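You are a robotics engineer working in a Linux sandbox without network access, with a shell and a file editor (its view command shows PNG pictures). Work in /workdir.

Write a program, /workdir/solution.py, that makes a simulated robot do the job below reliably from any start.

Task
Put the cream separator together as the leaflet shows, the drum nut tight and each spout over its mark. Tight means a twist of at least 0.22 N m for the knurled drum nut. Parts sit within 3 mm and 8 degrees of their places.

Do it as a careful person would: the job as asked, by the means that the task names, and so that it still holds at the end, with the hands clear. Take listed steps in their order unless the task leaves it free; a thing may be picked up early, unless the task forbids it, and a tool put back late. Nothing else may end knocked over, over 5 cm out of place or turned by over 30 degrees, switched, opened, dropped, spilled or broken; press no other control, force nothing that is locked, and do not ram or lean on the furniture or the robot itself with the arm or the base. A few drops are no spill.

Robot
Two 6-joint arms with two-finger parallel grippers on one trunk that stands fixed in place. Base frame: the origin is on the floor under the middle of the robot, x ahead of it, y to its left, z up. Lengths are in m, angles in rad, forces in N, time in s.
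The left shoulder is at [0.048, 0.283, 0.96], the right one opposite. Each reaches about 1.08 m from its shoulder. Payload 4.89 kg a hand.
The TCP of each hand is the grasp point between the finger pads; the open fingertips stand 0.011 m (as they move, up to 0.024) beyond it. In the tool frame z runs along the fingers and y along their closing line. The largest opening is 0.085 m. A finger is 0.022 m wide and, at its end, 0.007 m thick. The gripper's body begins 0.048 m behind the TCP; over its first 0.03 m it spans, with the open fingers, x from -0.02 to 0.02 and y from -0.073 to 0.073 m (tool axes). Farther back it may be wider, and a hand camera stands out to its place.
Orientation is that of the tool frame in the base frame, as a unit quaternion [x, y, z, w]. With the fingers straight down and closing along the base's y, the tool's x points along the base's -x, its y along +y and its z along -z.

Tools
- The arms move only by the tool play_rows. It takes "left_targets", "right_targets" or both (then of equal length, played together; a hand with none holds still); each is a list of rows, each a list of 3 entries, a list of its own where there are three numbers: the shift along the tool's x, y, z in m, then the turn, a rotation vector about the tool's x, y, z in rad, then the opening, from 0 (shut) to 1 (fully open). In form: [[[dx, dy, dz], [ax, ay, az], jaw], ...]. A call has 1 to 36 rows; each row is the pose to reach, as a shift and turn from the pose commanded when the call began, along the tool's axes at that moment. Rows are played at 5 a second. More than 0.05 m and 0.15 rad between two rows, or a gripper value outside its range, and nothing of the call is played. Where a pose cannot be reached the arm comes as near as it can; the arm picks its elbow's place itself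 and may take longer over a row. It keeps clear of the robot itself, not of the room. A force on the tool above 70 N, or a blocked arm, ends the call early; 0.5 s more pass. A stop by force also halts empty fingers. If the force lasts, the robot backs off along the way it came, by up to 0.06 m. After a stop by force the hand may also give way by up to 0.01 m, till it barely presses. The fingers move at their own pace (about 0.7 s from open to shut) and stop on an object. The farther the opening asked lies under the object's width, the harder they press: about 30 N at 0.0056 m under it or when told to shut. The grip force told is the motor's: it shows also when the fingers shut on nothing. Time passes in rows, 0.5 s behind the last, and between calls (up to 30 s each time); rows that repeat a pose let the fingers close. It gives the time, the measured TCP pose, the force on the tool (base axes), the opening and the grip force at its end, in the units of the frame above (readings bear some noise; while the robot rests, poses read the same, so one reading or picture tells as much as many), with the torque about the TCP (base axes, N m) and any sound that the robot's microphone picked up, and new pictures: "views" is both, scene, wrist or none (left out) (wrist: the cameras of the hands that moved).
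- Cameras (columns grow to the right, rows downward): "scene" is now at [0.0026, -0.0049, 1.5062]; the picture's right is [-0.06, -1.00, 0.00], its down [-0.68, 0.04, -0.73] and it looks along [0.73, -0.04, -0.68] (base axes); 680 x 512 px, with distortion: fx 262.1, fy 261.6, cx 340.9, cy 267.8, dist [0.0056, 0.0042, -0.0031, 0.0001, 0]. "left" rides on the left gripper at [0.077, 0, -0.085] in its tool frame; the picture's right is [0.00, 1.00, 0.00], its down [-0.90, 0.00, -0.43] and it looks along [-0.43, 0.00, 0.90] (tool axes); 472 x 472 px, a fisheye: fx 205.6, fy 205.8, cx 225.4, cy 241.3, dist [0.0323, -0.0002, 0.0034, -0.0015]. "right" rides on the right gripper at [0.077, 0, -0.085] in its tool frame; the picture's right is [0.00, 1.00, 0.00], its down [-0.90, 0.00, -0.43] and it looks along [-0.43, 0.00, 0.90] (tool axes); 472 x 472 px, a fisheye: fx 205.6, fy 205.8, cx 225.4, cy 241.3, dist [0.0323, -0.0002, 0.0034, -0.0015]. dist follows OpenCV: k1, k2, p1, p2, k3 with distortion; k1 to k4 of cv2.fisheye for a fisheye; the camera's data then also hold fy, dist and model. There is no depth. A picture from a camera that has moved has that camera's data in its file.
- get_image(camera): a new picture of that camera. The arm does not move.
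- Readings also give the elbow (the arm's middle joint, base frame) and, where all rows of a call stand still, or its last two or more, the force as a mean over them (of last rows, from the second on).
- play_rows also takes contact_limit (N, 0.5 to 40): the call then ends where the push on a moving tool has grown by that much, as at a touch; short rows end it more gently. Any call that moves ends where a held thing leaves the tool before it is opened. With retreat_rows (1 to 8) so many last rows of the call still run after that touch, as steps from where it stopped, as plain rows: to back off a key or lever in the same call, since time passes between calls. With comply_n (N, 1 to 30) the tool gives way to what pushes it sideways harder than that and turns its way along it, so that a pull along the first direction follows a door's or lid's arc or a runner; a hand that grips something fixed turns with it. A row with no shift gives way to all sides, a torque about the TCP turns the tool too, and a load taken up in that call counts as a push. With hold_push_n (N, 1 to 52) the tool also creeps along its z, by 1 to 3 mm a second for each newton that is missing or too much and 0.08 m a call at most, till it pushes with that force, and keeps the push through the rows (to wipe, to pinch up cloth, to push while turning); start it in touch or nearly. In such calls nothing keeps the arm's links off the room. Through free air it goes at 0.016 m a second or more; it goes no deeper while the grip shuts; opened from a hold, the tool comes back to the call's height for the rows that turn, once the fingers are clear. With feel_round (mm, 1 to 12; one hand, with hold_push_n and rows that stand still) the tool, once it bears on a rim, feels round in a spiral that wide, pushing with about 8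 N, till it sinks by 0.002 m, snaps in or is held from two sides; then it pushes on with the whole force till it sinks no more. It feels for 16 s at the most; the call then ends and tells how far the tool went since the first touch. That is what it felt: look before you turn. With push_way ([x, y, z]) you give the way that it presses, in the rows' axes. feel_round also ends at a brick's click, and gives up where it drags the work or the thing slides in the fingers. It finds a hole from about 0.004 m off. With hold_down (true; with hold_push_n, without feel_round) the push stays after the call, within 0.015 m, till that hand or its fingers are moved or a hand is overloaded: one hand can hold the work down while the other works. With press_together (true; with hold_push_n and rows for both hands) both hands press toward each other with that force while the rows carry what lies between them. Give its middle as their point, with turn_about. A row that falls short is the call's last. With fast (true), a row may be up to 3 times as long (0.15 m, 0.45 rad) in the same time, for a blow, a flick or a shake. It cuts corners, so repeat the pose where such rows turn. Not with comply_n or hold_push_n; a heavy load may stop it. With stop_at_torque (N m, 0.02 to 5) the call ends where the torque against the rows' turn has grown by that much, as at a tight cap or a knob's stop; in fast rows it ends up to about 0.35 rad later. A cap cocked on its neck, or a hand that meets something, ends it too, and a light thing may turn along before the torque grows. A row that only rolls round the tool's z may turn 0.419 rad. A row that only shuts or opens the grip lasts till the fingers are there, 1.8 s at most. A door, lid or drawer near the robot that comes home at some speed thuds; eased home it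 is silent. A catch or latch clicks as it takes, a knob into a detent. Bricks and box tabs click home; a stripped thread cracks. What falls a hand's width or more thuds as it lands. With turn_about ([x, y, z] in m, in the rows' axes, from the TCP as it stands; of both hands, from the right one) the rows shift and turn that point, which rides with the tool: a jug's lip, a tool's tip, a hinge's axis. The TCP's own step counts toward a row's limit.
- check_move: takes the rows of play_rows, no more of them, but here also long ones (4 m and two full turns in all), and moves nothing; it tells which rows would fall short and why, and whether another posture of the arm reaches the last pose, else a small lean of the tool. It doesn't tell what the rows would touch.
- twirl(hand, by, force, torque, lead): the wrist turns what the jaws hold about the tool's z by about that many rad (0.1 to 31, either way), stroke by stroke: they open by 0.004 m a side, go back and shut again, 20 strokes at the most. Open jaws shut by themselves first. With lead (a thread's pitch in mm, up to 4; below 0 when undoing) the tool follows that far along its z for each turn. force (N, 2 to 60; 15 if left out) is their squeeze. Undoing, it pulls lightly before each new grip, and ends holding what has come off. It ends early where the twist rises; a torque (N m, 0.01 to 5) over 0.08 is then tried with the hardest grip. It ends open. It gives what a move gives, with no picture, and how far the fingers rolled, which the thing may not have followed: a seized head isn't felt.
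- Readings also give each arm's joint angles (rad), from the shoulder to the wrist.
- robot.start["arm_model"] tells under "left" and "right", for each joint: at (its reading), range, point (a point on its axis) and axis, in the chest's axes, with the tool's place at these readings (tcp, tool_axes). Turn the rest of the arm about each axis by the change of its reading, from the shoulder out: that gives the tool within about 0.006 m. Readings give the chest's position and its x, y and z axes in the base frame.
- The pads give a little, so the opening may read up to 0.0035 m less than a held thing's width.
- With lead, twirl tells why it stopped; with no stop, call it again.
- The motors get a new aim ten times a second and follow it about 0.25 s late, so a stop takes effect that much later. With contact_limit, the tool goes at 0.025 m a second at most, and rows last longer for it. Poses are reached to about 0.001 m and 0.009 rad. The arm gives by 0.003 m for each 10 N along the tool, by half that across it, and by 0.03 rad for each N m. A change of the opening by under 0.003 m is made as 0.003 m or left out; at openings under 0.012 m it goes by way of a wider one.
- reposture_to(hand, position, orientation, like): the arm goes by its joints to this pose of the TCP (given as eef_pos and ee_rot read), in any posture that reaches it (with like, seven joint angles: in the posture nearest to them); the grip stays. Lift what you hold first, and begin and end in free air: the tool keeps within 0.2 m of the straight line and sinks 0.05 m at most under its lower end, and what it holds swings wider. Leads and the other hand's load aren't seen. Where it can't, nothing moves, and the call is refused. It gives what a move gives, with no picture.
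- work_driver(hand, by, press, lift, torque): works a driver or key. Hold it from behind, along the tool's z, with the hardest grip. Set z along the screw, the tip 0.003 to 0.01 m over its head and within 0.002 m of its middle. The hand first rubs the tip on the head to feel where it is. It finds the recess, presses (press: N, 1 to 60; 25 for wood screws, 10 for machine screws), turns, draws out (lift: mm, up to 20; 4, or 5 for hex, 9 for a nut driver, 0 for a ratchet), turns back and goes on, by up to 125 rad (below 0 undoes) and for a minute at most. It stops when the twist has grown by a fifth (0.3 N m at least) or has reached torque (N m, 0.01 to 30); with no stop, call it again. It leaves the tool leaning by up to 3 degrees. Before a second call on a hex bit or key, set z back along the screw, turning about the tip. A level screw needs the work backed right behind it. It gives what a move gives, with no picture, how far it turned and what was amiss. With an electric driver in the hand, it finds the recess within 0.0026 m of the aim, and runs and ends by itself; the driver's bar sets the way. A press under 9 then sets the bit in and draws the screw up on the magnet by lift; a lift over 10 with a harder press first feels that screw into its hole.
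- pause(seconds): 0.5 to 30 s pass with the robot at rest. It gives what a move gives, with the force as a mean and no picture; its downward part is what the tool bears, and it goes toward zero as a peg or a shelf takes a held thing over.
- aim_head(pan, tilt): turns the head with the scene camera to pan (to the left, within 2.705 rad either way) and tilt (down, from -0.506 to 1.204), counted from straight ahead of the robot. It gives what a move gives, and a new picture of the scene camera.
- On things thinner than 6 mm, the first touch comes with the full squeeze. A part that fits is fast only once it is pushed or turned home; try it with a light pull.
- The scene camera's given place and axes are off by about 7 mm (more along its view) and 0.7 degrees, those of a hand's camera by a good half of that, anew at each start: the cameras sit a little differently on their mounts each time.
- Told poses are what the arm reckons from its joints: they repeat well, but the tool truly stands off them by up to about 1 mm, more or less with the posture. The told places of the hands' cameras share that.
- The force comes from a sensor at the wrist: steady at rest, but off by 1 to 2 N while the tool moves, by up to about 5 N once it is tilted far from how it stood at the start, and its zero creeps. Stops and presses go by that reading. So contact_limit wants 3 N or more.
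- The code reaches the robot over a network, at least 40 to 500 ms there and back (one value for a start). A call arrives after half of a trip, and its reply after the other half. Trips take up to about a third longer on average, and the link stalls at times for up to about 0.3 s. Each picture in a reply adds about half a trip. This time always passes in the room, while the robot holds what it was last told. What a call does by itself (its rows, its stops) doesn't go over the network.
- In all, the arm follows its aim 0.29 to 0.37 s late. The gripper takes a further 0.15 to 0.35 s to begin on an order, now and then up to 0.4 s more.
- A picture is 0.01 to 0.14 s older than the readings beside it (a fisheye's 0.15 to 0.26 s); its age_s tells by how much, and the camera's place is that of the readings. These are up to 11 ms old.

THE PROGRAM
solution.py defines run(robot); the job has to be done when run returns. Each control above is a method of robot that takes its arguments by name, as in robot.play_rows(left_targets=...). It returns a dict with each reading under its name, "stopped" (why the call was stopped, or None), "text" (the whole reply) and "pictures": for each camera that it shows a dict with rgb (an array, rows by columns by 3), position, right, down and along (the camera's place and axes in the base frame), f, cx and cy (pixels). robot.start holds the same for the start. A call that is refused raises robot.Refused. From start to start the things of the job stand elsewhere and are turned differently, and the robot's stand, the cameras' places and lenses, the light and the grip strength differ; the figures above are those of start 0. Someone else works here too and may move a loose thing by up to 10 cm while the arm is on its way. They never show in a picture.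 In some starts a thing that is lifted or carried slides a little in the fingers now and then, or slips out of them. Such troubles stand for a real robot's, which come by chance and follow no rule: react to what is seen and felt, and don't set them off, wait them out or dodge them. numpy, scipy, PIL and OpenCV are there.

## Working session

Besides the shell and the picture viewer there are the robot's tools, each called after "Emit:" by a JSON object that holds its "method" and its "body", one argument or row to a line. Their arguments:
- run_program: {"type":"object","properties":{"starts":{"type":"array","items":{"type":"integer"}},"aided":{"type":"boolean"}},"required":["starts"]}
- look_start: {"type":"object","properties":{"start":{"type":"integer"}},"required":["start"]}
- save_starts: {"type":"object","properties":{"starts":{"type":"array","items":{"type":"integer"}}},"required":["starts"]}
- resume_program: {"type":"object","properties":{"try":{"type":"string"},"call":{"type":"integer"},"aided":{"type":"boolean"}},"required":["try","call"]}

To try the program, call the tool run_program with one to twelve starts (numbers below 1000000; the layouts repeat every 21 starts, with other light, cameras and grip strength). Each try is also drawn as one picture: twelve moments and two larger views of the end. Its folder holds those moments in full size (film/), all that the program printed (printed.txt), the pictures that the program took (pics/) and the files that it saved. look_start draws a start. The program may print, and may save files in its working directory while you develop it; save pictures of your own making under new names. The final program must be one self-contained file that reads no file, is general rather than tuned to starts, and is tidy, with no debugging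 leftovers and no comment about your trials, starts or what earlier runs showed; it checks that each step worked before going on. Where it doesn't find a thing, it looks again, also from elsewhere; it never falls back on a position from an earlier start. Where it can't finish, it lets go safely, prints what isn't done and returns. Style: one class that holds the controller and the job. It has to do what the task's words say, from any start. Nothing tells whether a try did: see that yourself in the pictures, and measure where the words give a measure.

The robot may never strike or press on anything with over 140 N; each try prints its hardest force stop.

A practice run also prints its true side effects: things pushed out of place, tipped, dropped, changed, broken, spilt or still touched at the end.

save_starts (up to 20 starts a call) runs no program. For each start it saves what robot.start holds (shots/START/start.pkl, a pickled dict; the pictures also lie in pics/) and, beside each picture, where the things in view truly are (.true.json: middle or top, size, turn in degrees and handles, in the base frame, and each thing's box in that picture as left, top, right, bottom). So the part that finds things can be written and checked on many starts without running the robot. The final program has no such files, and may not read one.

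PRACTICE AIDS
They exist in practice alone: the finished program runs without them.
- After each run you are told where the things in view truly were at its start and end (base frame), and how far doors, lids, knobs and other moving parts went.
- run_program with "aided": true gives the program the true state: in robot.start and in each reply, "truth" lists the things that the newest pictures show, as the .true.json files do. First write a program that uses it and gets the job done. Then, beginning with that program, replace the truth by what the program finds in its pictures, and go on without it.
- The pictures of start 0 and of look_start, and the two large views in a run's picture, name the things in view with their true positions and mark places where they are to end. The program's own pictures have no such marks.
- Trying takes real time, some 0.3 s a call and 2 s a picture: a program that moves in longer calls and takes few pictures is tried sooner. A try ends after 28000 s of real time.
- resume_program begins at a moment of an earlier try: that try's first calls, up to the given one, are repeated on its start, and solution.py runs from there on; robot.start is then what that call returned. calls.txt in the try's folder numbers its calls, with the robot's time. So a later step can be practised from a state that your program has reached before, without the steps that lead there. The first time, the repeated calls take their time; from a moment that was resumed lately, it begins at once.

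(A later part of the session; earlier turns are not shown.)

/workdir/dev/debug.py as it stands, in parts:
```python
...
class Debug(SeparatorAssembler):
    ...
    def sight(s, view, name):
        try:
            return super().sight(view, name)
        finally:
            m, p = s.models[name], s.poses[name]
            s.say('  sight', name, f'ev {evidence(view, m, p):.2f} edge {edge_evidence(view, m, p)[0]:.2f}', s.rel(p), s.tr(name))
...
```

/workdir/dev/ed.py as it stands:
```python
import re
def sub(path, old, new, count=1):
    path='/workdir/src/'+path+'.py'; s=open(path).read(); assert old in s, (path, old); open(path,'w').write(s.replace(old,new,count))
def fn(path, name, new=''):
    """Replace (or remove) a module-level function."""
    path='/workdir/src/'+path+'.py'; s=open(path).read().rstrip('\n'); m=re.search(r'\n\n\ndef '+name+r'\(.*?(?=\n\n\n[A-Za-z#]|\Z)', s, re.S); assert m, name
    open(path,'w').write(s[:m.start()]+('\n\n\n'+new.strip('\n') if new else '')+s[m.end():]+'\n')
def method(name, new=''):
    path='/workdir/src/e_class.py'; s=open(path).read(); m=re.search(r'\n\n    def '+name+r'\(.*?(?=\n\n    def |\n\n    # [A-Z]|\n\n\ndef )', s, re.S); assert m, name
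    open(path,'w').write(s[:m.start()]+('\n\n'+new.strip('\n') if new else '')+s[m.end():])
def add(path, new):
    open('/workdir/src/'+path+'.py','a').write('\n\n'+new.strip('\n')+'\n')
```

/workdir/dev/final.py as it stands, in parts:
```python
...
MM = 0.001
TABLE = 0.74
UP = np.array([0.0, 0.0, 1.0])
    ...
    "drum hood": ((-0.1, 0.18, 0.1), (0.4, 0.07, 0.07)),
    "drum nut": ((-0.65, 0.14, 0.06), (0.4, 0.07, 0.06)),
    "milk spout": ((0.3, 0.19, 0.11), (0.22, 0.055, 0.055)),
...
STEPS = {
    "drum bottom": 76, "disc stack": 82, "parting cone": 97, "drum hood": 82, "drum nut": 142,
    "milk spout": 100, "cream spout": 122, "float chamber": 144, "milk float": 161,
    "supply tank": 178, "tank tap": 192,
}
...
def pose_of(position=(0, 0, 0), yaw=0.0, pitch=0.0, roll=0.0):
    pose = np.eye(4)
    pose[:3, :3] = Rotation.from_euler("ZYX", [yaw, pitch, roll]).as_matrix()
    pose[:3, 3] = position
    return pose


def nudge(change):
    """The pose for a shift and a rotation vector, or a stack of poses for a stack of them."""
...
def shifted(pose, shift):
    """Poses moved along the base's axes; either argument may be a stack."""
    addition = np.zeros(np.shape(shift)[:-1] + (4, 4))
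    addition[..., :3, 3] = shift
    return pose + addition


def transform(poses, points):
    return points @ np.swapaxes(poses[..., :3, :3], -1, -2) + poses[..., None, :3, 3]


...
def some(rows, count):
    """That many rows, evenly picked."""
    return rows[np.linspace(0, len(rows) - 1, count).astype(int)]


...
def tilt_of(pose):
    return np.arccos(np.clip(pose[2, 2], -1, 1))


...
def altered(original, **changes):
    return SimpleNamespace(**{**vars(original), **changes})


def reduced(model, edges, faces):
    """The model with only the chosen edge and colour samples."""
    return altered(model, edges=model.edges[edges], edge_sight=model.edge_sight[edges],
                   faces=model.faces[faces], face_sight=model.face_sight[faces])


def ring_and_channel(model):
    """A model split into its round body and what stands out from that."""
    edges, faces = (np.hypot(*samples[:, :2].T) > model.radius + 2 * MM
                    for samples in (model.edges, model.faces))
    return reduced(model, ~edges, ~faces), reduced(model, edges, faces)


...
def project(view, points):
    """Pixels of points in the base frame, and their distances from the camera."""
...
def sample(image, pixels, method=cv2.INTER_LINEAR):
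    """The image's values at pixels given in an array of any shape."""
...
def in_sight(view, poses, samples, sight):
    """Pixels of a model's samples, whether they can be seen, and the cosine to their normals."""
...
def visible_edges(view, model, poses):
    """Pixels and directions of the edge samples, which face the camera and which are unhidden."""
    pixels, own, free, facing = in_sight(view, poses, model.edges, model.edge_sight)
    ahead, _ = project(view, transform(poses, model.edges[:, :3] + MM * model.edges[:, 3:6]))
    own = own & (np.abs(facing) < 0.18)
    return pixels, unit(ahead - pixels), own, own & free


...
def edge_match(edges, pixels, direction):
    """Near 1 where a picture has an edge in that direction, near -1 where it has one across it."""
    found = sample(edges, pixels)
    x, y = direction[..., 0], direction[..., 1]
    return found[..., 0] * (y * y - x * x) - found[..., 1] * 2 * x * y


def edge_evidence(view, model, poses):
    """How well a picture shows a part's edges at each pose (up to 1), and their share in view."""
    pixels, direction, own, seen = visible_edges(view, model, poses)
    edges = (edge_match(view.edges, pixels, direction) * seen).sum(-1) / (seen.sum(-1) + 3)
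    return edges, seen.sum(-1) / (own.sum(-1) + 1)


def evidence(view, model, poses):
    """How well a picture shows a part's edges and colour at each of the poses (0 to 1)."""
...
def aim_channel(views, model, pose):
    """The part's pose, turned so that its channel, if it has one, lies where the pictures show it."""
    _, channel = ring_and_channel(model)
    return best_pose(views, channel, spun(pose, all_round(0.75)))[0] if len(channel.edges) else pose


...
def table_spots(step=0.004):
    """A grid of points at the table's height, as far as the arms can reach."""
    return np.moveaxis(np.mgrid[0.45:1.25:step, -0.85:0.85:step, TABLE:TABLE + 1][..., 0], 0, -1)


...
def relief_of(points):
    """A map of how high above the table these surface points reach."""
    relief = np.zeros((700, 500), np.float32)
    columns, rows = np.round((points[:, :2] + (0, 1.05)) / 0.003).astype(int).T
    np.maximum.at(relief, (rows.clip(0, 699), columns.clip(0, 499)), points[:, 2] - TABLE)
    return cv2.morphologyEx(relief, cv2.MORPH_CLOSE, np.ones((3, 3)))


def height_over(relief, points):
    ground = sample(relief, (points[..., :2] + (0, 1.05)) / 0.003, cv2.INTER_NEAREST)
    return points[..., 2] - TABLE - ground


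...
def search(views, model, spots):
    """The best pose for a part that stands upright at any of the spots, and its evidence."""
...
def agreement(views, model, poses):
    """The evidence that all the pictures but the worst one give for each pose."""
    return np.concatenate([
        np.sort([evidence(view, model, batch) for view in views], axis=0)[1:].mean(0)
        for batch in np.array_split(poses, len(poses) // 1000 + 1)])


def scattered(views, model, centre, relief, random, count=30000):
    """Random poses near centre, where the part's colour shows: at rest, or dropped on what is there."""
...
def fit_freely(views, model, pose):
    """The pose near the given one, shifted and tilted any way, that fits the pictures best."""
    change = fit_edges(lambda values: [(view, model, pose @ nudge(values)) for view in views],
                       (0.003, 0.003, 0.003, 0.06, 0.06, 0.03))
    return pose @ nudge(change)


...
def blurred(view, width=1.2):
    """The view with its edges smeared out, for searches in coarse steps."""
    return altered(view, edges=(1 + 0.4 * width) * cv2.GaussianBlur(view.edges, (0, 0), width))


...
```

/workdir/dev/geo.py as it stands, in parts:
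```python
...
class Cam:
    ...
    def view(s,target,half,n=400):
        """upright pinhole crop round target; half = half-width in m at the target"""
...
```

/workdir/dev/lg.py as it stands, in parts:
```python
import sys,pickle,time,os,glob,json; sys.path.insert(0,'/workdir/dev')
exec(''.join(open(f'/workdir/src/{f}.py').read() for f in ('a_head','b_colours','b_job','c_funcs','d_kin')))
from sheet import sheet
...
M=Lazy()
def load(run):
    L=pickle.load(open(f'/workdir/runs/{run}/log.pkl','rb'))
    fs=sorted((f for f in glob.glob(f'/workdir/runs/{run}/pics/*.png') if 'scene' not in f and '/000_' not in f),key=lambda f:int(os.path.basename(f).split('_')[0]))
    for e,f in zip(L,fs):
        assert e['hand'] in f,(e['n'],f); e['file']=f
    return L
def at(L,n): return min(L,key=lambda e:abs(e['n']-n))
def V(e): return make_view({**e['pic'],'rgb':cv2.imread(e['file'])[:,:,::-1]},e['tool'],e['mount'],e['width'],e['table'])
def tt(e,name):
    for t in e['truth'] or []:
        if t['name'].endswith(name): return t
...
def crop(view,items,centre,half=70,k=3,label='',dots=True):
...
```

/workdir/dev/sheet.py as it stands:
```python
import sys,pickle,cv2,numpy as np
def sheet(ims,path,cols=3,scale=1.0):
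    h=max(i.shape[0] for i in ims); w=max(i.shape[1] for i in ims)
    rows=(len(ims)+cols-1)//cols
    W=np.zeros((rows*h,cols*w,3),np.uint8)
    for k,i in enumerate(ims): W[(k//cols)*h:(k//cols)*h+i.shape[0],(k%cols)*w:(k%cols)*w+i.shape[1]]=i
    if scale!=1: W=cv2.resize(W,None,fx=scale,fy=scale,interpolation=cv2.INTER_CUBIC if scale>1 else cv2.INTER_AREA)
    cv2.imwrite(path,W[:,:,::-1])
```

```bash
cd /workdir; cp -r src dev/src_v2; python - <<'E'
exec(open('dev/ed.py').read())
fn('c_funcs','hidden_by','''
def hidden_by(view, points):
    """The view with all that lies behind these surface points marked as out of sight."""
    pixels, distance = project(view, points)
    depth = np.full_like(view.depth, 9)
    columns, rows = np.round(pixels).astype(int).clip(0, len(depth) - 1).T
    np.minimum.at(depth, (rows, columns), distance + 0.008)
    depth = cv2.morphologyEx(depth, cv2.MORPH_OPEN, np.ones((7, 7)))
    return altered(view, depth=np.minimum(view.depth, depth))


def without_edges_of(view, things):
    """The view with the edges of these things, pairs of model and pose, left out."""
    free = np.ones(view.depth.shape, np.uint8)
    for model, pose in things:
        edges = model.edges[visible_edges(view, model, pose)[3]]
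        ends = edges[:, None, :3] + np.array([[-0.004], [0.004]]) * edges[:, None, 3:6]
        pixels = project(view, transform(pose, ends))[0]
        cv2.polylines(free, list(np.round(pixels * 8).astype(np.int32)), False, 0, 3, shift=3)
    return altered(view, depth=view.depth * free, edges=view.edges * free[..., None])
''')
fn('c_funcs','locate','''
def plausibility(model, poses, relief, tolerance):
    """Near 1 for poses in which the part rests on the table, a little less where it lies on things."""
    points = transform(poses, some(model.edges, 100)[:, :3])
    tilts = np.arccos(poses[:, 2, 2].clip(-1, 1))
    off_rest = np.abs(tilts[:, None] - np.array(model.rests)[:, 0]).min(1) * 0.04
    resting = np.hypot(points[..., 2].min(1) - TABLE, off_rest)
    sunk = height_over(cv2.erode(relief, np.ones((3, 3))), points).min(1).clip(max=0)
    near = cv2.dilate(relief, np.ones((3, 3)))
    gap = height_over(np.where(near > 0, near, np.float32(-1)), points).min(1).clip(min=0)
    return np.maximum(1 / (1 + (resting / tolerance) ** 4) * (0.8 + 0.2 * (sunk > -tolerance)),
                      0.85 / (1 + (np.hypot(sunk, gap) / tolerance) ** 4))


def fittest(poses, scores, count):
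    """That many of the best poses, some of them from each range of tilts."""
    ranges = np.digitize(poses[:, 2, 2], (-0.7, 0.2, 0.9))
    leads = [scores[ranges == index].max(initial=0) for index in range(4)]
    order = np.argsort(-scores)
    places = np.zeros(len(order))
    for index, lead in enumerate(leads):
        places[order[ranges[order] == index]] = np.arange((ranges == index).sum()) / (lead + 1e-3) ** 2
    return poses[np.argsort(places, kind="stable")[:count]]


def locate(views, model, centre, relief, guesses, random):
    """Poses for a part that lies near centre in any way at all, with the evidence for each.

    Many random poses climb toward better evidence in ever sharper pictures; the poorer drop out.
    """
    body, _ = ring_and_channel(model)
    coarse = reduced(body, *(random.permutation(len(samples))[:count]
                             for samples, count in ((body.edges, 110), (body.faces, 30))))

    def rate(poses, step):
        rough = [blurred(view, 3 * step) for view in views]
        return agreement(rough, coarse, poses) * plausibility(body, poses, relief, 0.003 + 0.005 * step)

    poses = scattered(views, body, centre, relief, random)
    scores, middle = rate(poses, 1), pose_of(model.height / 2 * UP)
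    for count, step in ((300, 1), (150, 0.8), (80, 0.6), (40, 0.45), (24, 0.3), (16, 0.2)):
        steps = random.normal(size=(count, 40, 6)) * step * (0.004, 0.004, 0.004, 0.15, 0.15, 0)
        steps[:, 0] = 0
        poses = fittest(poses, scores, count)[:, None] @ middle @ nudge(steps) @ np.linalg.inv(middle)
        scores = rate(poses.reshape(-1, 4, 4), step).reshape(count, -1)
        poses, scores = poses[np.arange(count), scores.argmax(1)], scores.max(1)
    poses = [*fittest(poses, scores, 8), *(group[agreement(views, body, group).argmax()] for group in guesses)]
    poses = np.array([fit_freely(views, model, aim_channel(views, model, pose)) for pose in poses])
    likely = plausibility(model, poses, relief, 0.004)
    likely[8:] = 1
    return poses, agreement(views, model, poses) * likely
''')
E
cat > dev/loc.py <<'E'
exec(open('dev/lg.py').read())
import re
def groups(run):
    L=load(run); G=[]; cur=[]
    for e in L:
        if 'look_round' in e['why']:
            cur.append(e)
            if len(cur)==4: G.append(cur); cur=[]
    names=re.findall(r'FIND AGAIN ([a-z ]+?) (?:\[|None)|^#(\d+) ',open(f'/workdir/runs/{run}/trace.txt').read())
    T=[(int(m[0]),m[1]) for m in re.findall(r'^#(\d+) t=\d+ FIND AGAIN ([a-z]+ [a-z]+)',open(f'/workdir/runs/{run}/trace.txt').read(),re.M)]
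    return [([nm for n,nm in T if n<g[0]['n']][-1],g) for g in G]
def truth_of(g,name):
    for e in g[::-1]:
        t=tt(e,name)
        if t: return t
def test(name,g,seed=0):
    e=g[-1]; views=[V(x) for x in g]; P={k:v for k,v in e['poses'].items() if k!=name}; m=M[name]; H=P['housing']
    known=np.vstack([transform(p,M[k].cloud) for k,p in P.items()])
    place=np.mean([x['tool'][:3,3] for x in g],0); place[2]=TABLE
    t0=time.time()
    views=[without_edges_of(hidden_by(v,known),[(M[k],p) for k,p in P.items()]) for v in views]
    top=max(P[k][2,3]+M[k].height for k in ['housing']+e['seated'])
    guesses=[shifted(H,(STEPS[name]*MM+np.arange(0,max(top+0.012-TABLE-STEPS[name]*MM,0.002),MM))[:,None]*UP)]
    sp=table_spots().reshape(-1,3); sp=sp[np.hypot(*(sp-place)[:,:2].T)<0.13]
    guesses.append(search(views,m,sp)[0][None])
    poses,scores=locate(views,m,place,relief_of(known),guesses,np.random.default_rng(seed))
    t=truth_of(g,name); o=np.argsort(-scores); s=''
    def c(p): return (p@(0,0.0,m.height/2,1))[:3]+(0.036*p[:3,0] if 'spout' in name else 0)
    def ok(p): return t and np.linalg.norm(c(p)-t['centre'])<0.005 and (abs(np.degrees(tilt_of(p))-t['tilt'])<8 or name=='drum nut' and abs(180-np.degrees(tilt_of(p))-t['tilt'])<8)
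    good=[scores[i] for i in o if ok(poses[i])]; bad=[i for i in o if not ok(poses[i])]
    print(e['n'],name,'true',t and (np.round((np.array(t['centre'])-H[:3,3])*1000),t['tilt'],round(np.hypot(*(place-t['centre'])[:2])*1000)),'good %.2f'%good[0] if good else 'NONE', bad and 'bad %.2f %s %.0f'%(scores[bad[0]],np.round((c(poses[bad[0]])-H[:3,3])*1000),np.degrees(tilt_of(poses[bad[0]]))),'%.0fs'%(time.time()-t0),flush=True)
    return views,poses[o],scores[o]
if __name__=='__main__':
    for a in sys.argv[1:]:
        run,_,k=a.partition(':'); G=groups(run); print(run,len(G))
        for name,g in (G[:int(k)] if k else G): test(name,g)
E
export OMP_NUM_THREADS=1; (timeout 550 python dev/loc.py 012_start0:4 012_start9:5 012_start6 > dev/o1.txt 2>&1 &  timeout 550 python dev/loc.py 012_start2 012_start13:3 > dev/o2.txt 2>&1; wait); cat dev/o1.txt dev/o2.txt
```

```text
012_start0 11
172 drum nut true (array([ -0.,   0., 151.]), 0, 6) good 0.16 bad 0.13 [ -1.   1. 150.] 166 8s
187 drum nut true (array([ -0.,   0., 151.]), 0, 139) good 0.25 bad 0.14 [ -0.   7. 159.] 50 8s
202 drum nut true (array([ -0.,   0., 151.]), 0, 245) good 0.00 bad 0.16 [  98. -193.   49.] 107 8s
217 drum nut true (array([ -0.,   0., 151.]), 0, 165) good 0.32 bad 0.16 [  7.  -7. 162.] 54 8s
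012_start9 12
114 parting cone true (array([-51., 461.,  18.]), 0, 41) good 0.57 bad 0.16 [-52. 457.  24.] 118 8s
193 drum nut true (array([-28.,  24., 114.]), 49, 1) NONE bad 0.24 [-139.   15.   20.] 117 8s
211 drum nut true (array([-28.,  24., 114.]), 49, 183) NONE bad 0.19 [-236. -207.   15.] 87 8s
226 drum nut true (array([-28.,  24., 114.]), 49, 252) NONE bad 0.27 [-235. -321.   18.] 87 8s
241 drum nut true (array([-28.,  24., 114.]), 49, 331) NONE bad 0.18 [-217. -271.   30.] 56 8s
012_start6 1
66 tank tap true (array([-189., -306.,   10.]), 85, 19) good 0.40 bad 0.08 [-187. -307.   43.] 2 8s
012_start2 5
226 cream spout true (array([ 98., 352.,  14.]), 0, 35) good 0.57 bad 0.39 [118. 364.  14.] 180 9s
275 float chamber true (array([  55., -140.,   20.]), 0, 11) good 0.48 bad 0.31 [  52. -140.   19.] 179 9s
292 float chamber true (array([  55., -140.,   20.]), 0, 4) good 0.50 bad 0.39 [  55. -139.   20.] 179 9s
310 float chamber true (array([  55., -140.,   20.]), 0, 7) good 0.52 bad 0.43 [  56. -140.   20.] 179 9s
328 float chamber true (array([  55., -140.,   20.]), 0, 4) good 0.54 bad 0.42 [  56. -140.   19.] 179 9s
012_start13 12
261 milk spout true (array([-87., 202.,  14.]), 0, 33) good 0.62 bad 0.23 [-43. 166.  13.] 178 9s
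333 cream spout true (array([283., 223.,  14.]), 0, 172) good 0.60 bad 0.40 [252. 245.  14.] 180 9s
353 cream spout true (array([285., 221.,  14.]), 0, 174) good 0.60 bad 0.31 [255. 237.  15.] 178 9s
```

```bash
cd /workdir; cat > dev/t1.py <<'E'
exec(open('dev/loc.py').read().split("if __name__")[0])
ims=[]
for run,k in (('012_start0',0),('012_start9',1)):
    name,g=groups(run)[k]; t=truth_of(g,name); m=M[name]; e=g[-1]; P={k:v for k,v in e['poses'].items() if k!=name}
    known=np.vstack([transform(p,M[k].cloud) for k,p in P.items()])
    a=np.arctan2(t['centre'][1]-P['housing'][1,3],t['centre'][0]-P['housing'][0,3])
    pose=pose_of(t['centre'],a,np.radians(t['tilt']))@pose_of(-0.007*UP)
    for x in g:
        v=V(x); w=without_edges_of(hidden_by(v,known),[(M[k],p) for k,p in P.items()])
        print(edge_evidence(v,m,pose),evidence(v,m,pose),edge_evidence(w,m,pose),evidence(w,m,pose), np.linalg.norm(v.camera[:3,3]-pose[:3,3]))
        ims.append(crop(w,[(m,pose)],t['centre'],45,4,str(x['n'])))
sheet(ims,'dev/o.png',4)
E
python dev/t1.py | sed 's/np.float64//g' | cut -c1-200
```

```text
((0.5327645181670697), (0.9830508474576272)) 0.12241138111705827 ((0.5301511598211356), (0.3389830508474576)) 0.07629791523309316 0.19158536445954308
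((0.5483395668900249), (0.9836065573770492)) 0.3841362041700202 ((0.6593462147140263), (0.32786885245901637)) 0.24850456821782616 0.18771763913704462
((0.5829011331109649), (0.9830508474576272)) 0.3726317608141602 ((0.647596488951753), (0.3050847457627119)) 0.18492461362336127 0.18466576293939826
((0.514628707370309), (0.9830508474576272)) 0.20874449289787128 ((0.48867836901472333), (0.3559322033898305)) 0.09832588811082983 0.1884687474029264
((0.4692567613725581), (0.9818181818181818)) 0.11892328330830143 ((0.4232214174264146), (0.38181818181818183)) 0.07576950141190805 0.23222652705255226
((0.6172124359105485), (0.9838709677419355)) 0.2577109689342381 ((0.6820507759407494), (0.5967741935483871)) 0.2683868892511159 0.18193880516142658
((0.5096768775637976), (0.9827586206896551)) 0.12960444564150944 ((0.4961625259684755), (0.3275862068965517)) 0.09088905028658374 0.21348230548878397
((0.3574778572208797), (0.9818181818181818)) 0.10364342034560377 ((0.32198042902729596), (0.509090909090909)) 0.06482113291941045 0.22878436681595288
```

View /workdir/dev/o.png

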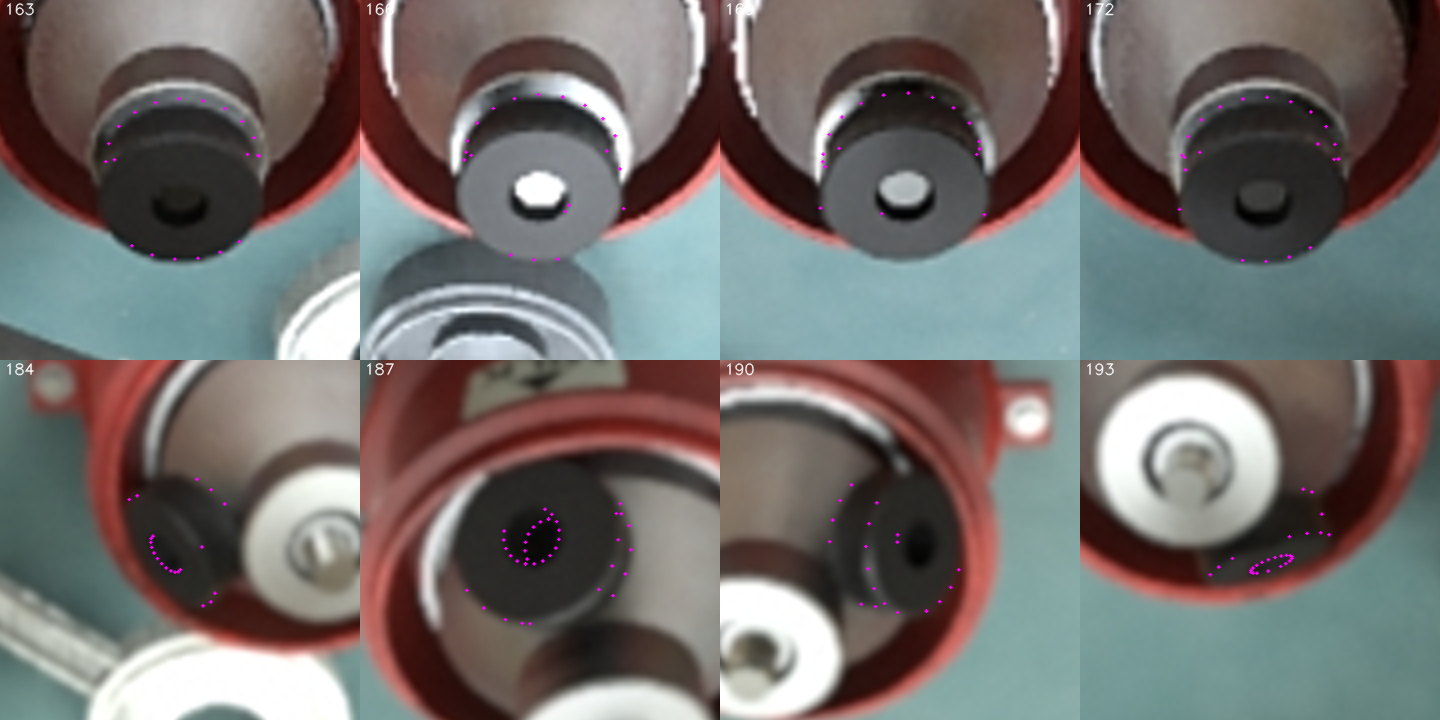

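```bash
cd /workdir; python - <<'E'
exec(open('dev/ed.py').read())
fn('c_funcs','without_edges_of','''
def without_edges_of(view, things):
    """The view with the edges that belong to these things, pairs of model and pose, left out."""
    free = np.ones(view.depth.shape, np.uint8)
    for model, pose in things:
        pixels, direction, _, seen = visible_edges(view, model, pose)
        edges = model.edges[seen & (edge_match(view.edges, pixels, direction) > 0.4)]
        ends = edges[:, None, :3] + np.array([[-0.003], [0.003]]) * edges[:, None, 3:6]
        pixels = project(view, transform(pose, ends))[0]
        cv2.polylines(free, list(np.round(pixels * 8).astype(np.int32)), False, 0, 2, shift=3)
    return altered(view, depth=view.depth * free, edges=view.edges * free[..., None])
''')
E
cat > dev/t1.py <<'E'
exec(open('dev/loc.py').read().split("if __name__")[0])
for run,k in (('012_start0',0),('012_start0',1),('012_start9',1)):
    name,g=groups(run)[k]; t=truth_of(g,name); m=M[name]; e=g[-1]; P={k:v for k,v in e['poses'].items() if k!=name}
    known=np.vstack([transform(p,M[k].cloud) for k,p in P.items()])
    a=np.arctan2(t['centre'][1]-P['housing'][1,3],t['centre'][0]-P['housing'][0,3])
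    pose=pose_of(t['centre'],a,np.radians(t['tilt']))@pose_of(-0.007*UP)
    for x in g:
        v=V(x); w=without_edges_of(hidden_by(v,known),[(M[k],p) for k,p in P.items()])
        px,facing,free,cos=in_sight(w,pose,m.faces,m.face_sight); c=sample(v.colour,px)[facing&free&(cos>0.2)]
        print(np.array([*edge_evidence(v,m,pose),evidence(v,m,pose),*edge_evidence(w,m,pose),evidence(w,m,pose)]),len(c),np.median(c,0),c.std(0),v.table)
E
python dev/t1.py 2>&1 | cut -c1-200
```

```text
numpy/_core/fromnumeric.py:3860: RuntimeWarning: Mean of empty slice.
  return _methods._mean(a, axis=axis, dtype=dtype,
numpy/_core/_methods.py:136: RuntimeWarning: invalid value encountered in divide
  ret = um.true_divide(
numpy/_core/_methods.py:222: RuntimeWarning: Degrees of freedom <= 0 for slice
  ret = _var(a, axis=axis, dtype=dtype, out=out, ddof=ddof,
numpy/_core/_methods.py:180: RuntimeWarning: invalid value encountered in divide
  arrmean = um.true_divide(arrmean, div, out=arrmean,
numpy/_core/_methods.py:211: RuntimeWarning: invalid value encountered in divide
  ret = um.true_divide(
[0.53 0.98 0.12 0.52 0.69 0.13] 12 [-1.26  0.25  0.17] [0.12 0.01 0.03] [136.48 172.94 176.86]
[0.55 0.98 0.38 0.71 0.62 0.53] 11 [-0.37  0.18  0.08] [0.45 0.06 0.05] [161.87 202.06 206.97]
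[0.58 0.98 0.37 0.75 0.59 0.48] 11 [-0.58  0.21  0.11] [0.39 0.07 0.08] [133.86 169.96 174.85]
[0.51 0.98 0.21 0.57 0.63 0.22] 11 [-1.18  0.24  0.16] [0.17 0.04 0.03] [125.11 158.61 162.95]
[0.64 0.98 0.55 0.68 0.57 0.56] 12 [-0.8   0.16  0.08] [0.22 0.04 0.04] [138.85 167.71 171.52]
[0.58 0.98 0.38 0.61 0.8  0.41] 11 [-0.38  0.18  0.09] [0.51 0.07 0.06] [148.44 184.64 188.98]
[0. 0. 0. 0. 0. 0.] 0 [nan nan nan] [nan nan nan] [138.06 167.71 171.64]
[0. 0. 0. 0. 0. 0.] 0 [nan nan nan] [nan nan nan] [139.39 170.09 174.5 ]
[0.47 0.98 0.12 0.42 0.76 0.11] 11 [-1.33  0.27  0.17] [0.07 0.07 0.05] [147.2  182.65 178.61]
[0.62 0.98 0.26 0.64 0.76 0.27] 12 [-1.18  0.22  0.14] [0.27 0.02 0.02] [129.82 160.95 157.64]
[0.51 0.98 0.13 0.47 0.66 0.13] 12 [-1.25  0.24  0.16] [0.22 0.04 0.03] [133.73 167.73 164.1 ]
[0.36 0.98 0.1  0.36 0.67 0.05] 6 [-1.15  0.27  0.19] [0.18 0.08 0.09] [133.66 166.93 163.29]
```

```bash
cd /workdir; python - <<'E'
exec(open('dev/ed.py').read())
sub('b_colours','"drum nut": ((-0.65, 0.14, 0.06), (0.4, 0.07, 0.06))','"drum nut": ((-0.85, 0.18, 0.1), (0.5, 0.08, 0.07))')
E
export OMP_NUM_THREADS=1; (timeout 550 python dev/loc.py 012_start0:5  > dev/o1.txt 2>&1 &  timeout 550 python dev/loc.py 012_start9:6 > dev/o2.txt 2>&1; wait); cat dev/o1.txt dev/o2.txt
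```

```text
012_start0 11
172 drum nut true (array([ -0.,   0., 151.]), 0, 6) good 0.51 bad 0.17 [ -2.   5. 161.] 131 8s
187 drum nut true (array([ -0.,   0., 151.]), 0, 139) good 0.37 bad 0.15 [  94. -203.   48.] 115 7s
202 drum nut true (array([ -0.,   0., 151.]), 0, 245) good 0.00 bad 0.15 [  96. -192.   54.] 107 8s
217 drum nut true (array([ -0.,   0., 151.]), 0, 165) good 0.38 bad 0.12 [-108. -233.   37.] 65 7s
235 drum nut true (array([ -0.,   0., 151.]), 0, 222) good 0.02 bad 0.11 [  87. -214.   53.] 66 7s
012_start9 12
114 parting cone true (array([-51., 461.,  18.]), 0, 41) good 0.57 bad 0.16 [-52. 457.  24.] 118 8s
193 drum nut true (array([-28.,  24., 114.]), 49, 1) NONE bad 0.26 [-30.  25. 114.] 142 7s
211 drum nut true (array([-28.,  24., 114.]), 49, 183) good 0.18 bad 0.25 [-236. -206.   16.] 87 7s
226 drum nut true (array([-28.,  24., 114.]), 49, 252) NONE bad 0.29 [-235. -209.   18.] 88 7s
241 drum nut true (array([-28.,  24., 114.]), 49, 331) NONE bad 0.20 [-233. -155.   17.] 83 8s
259 drum nut true (array([-28.,  24., 114.]), 49, 268) NONE bad 0.26 [-100. -251.   49.] 67 7s
```

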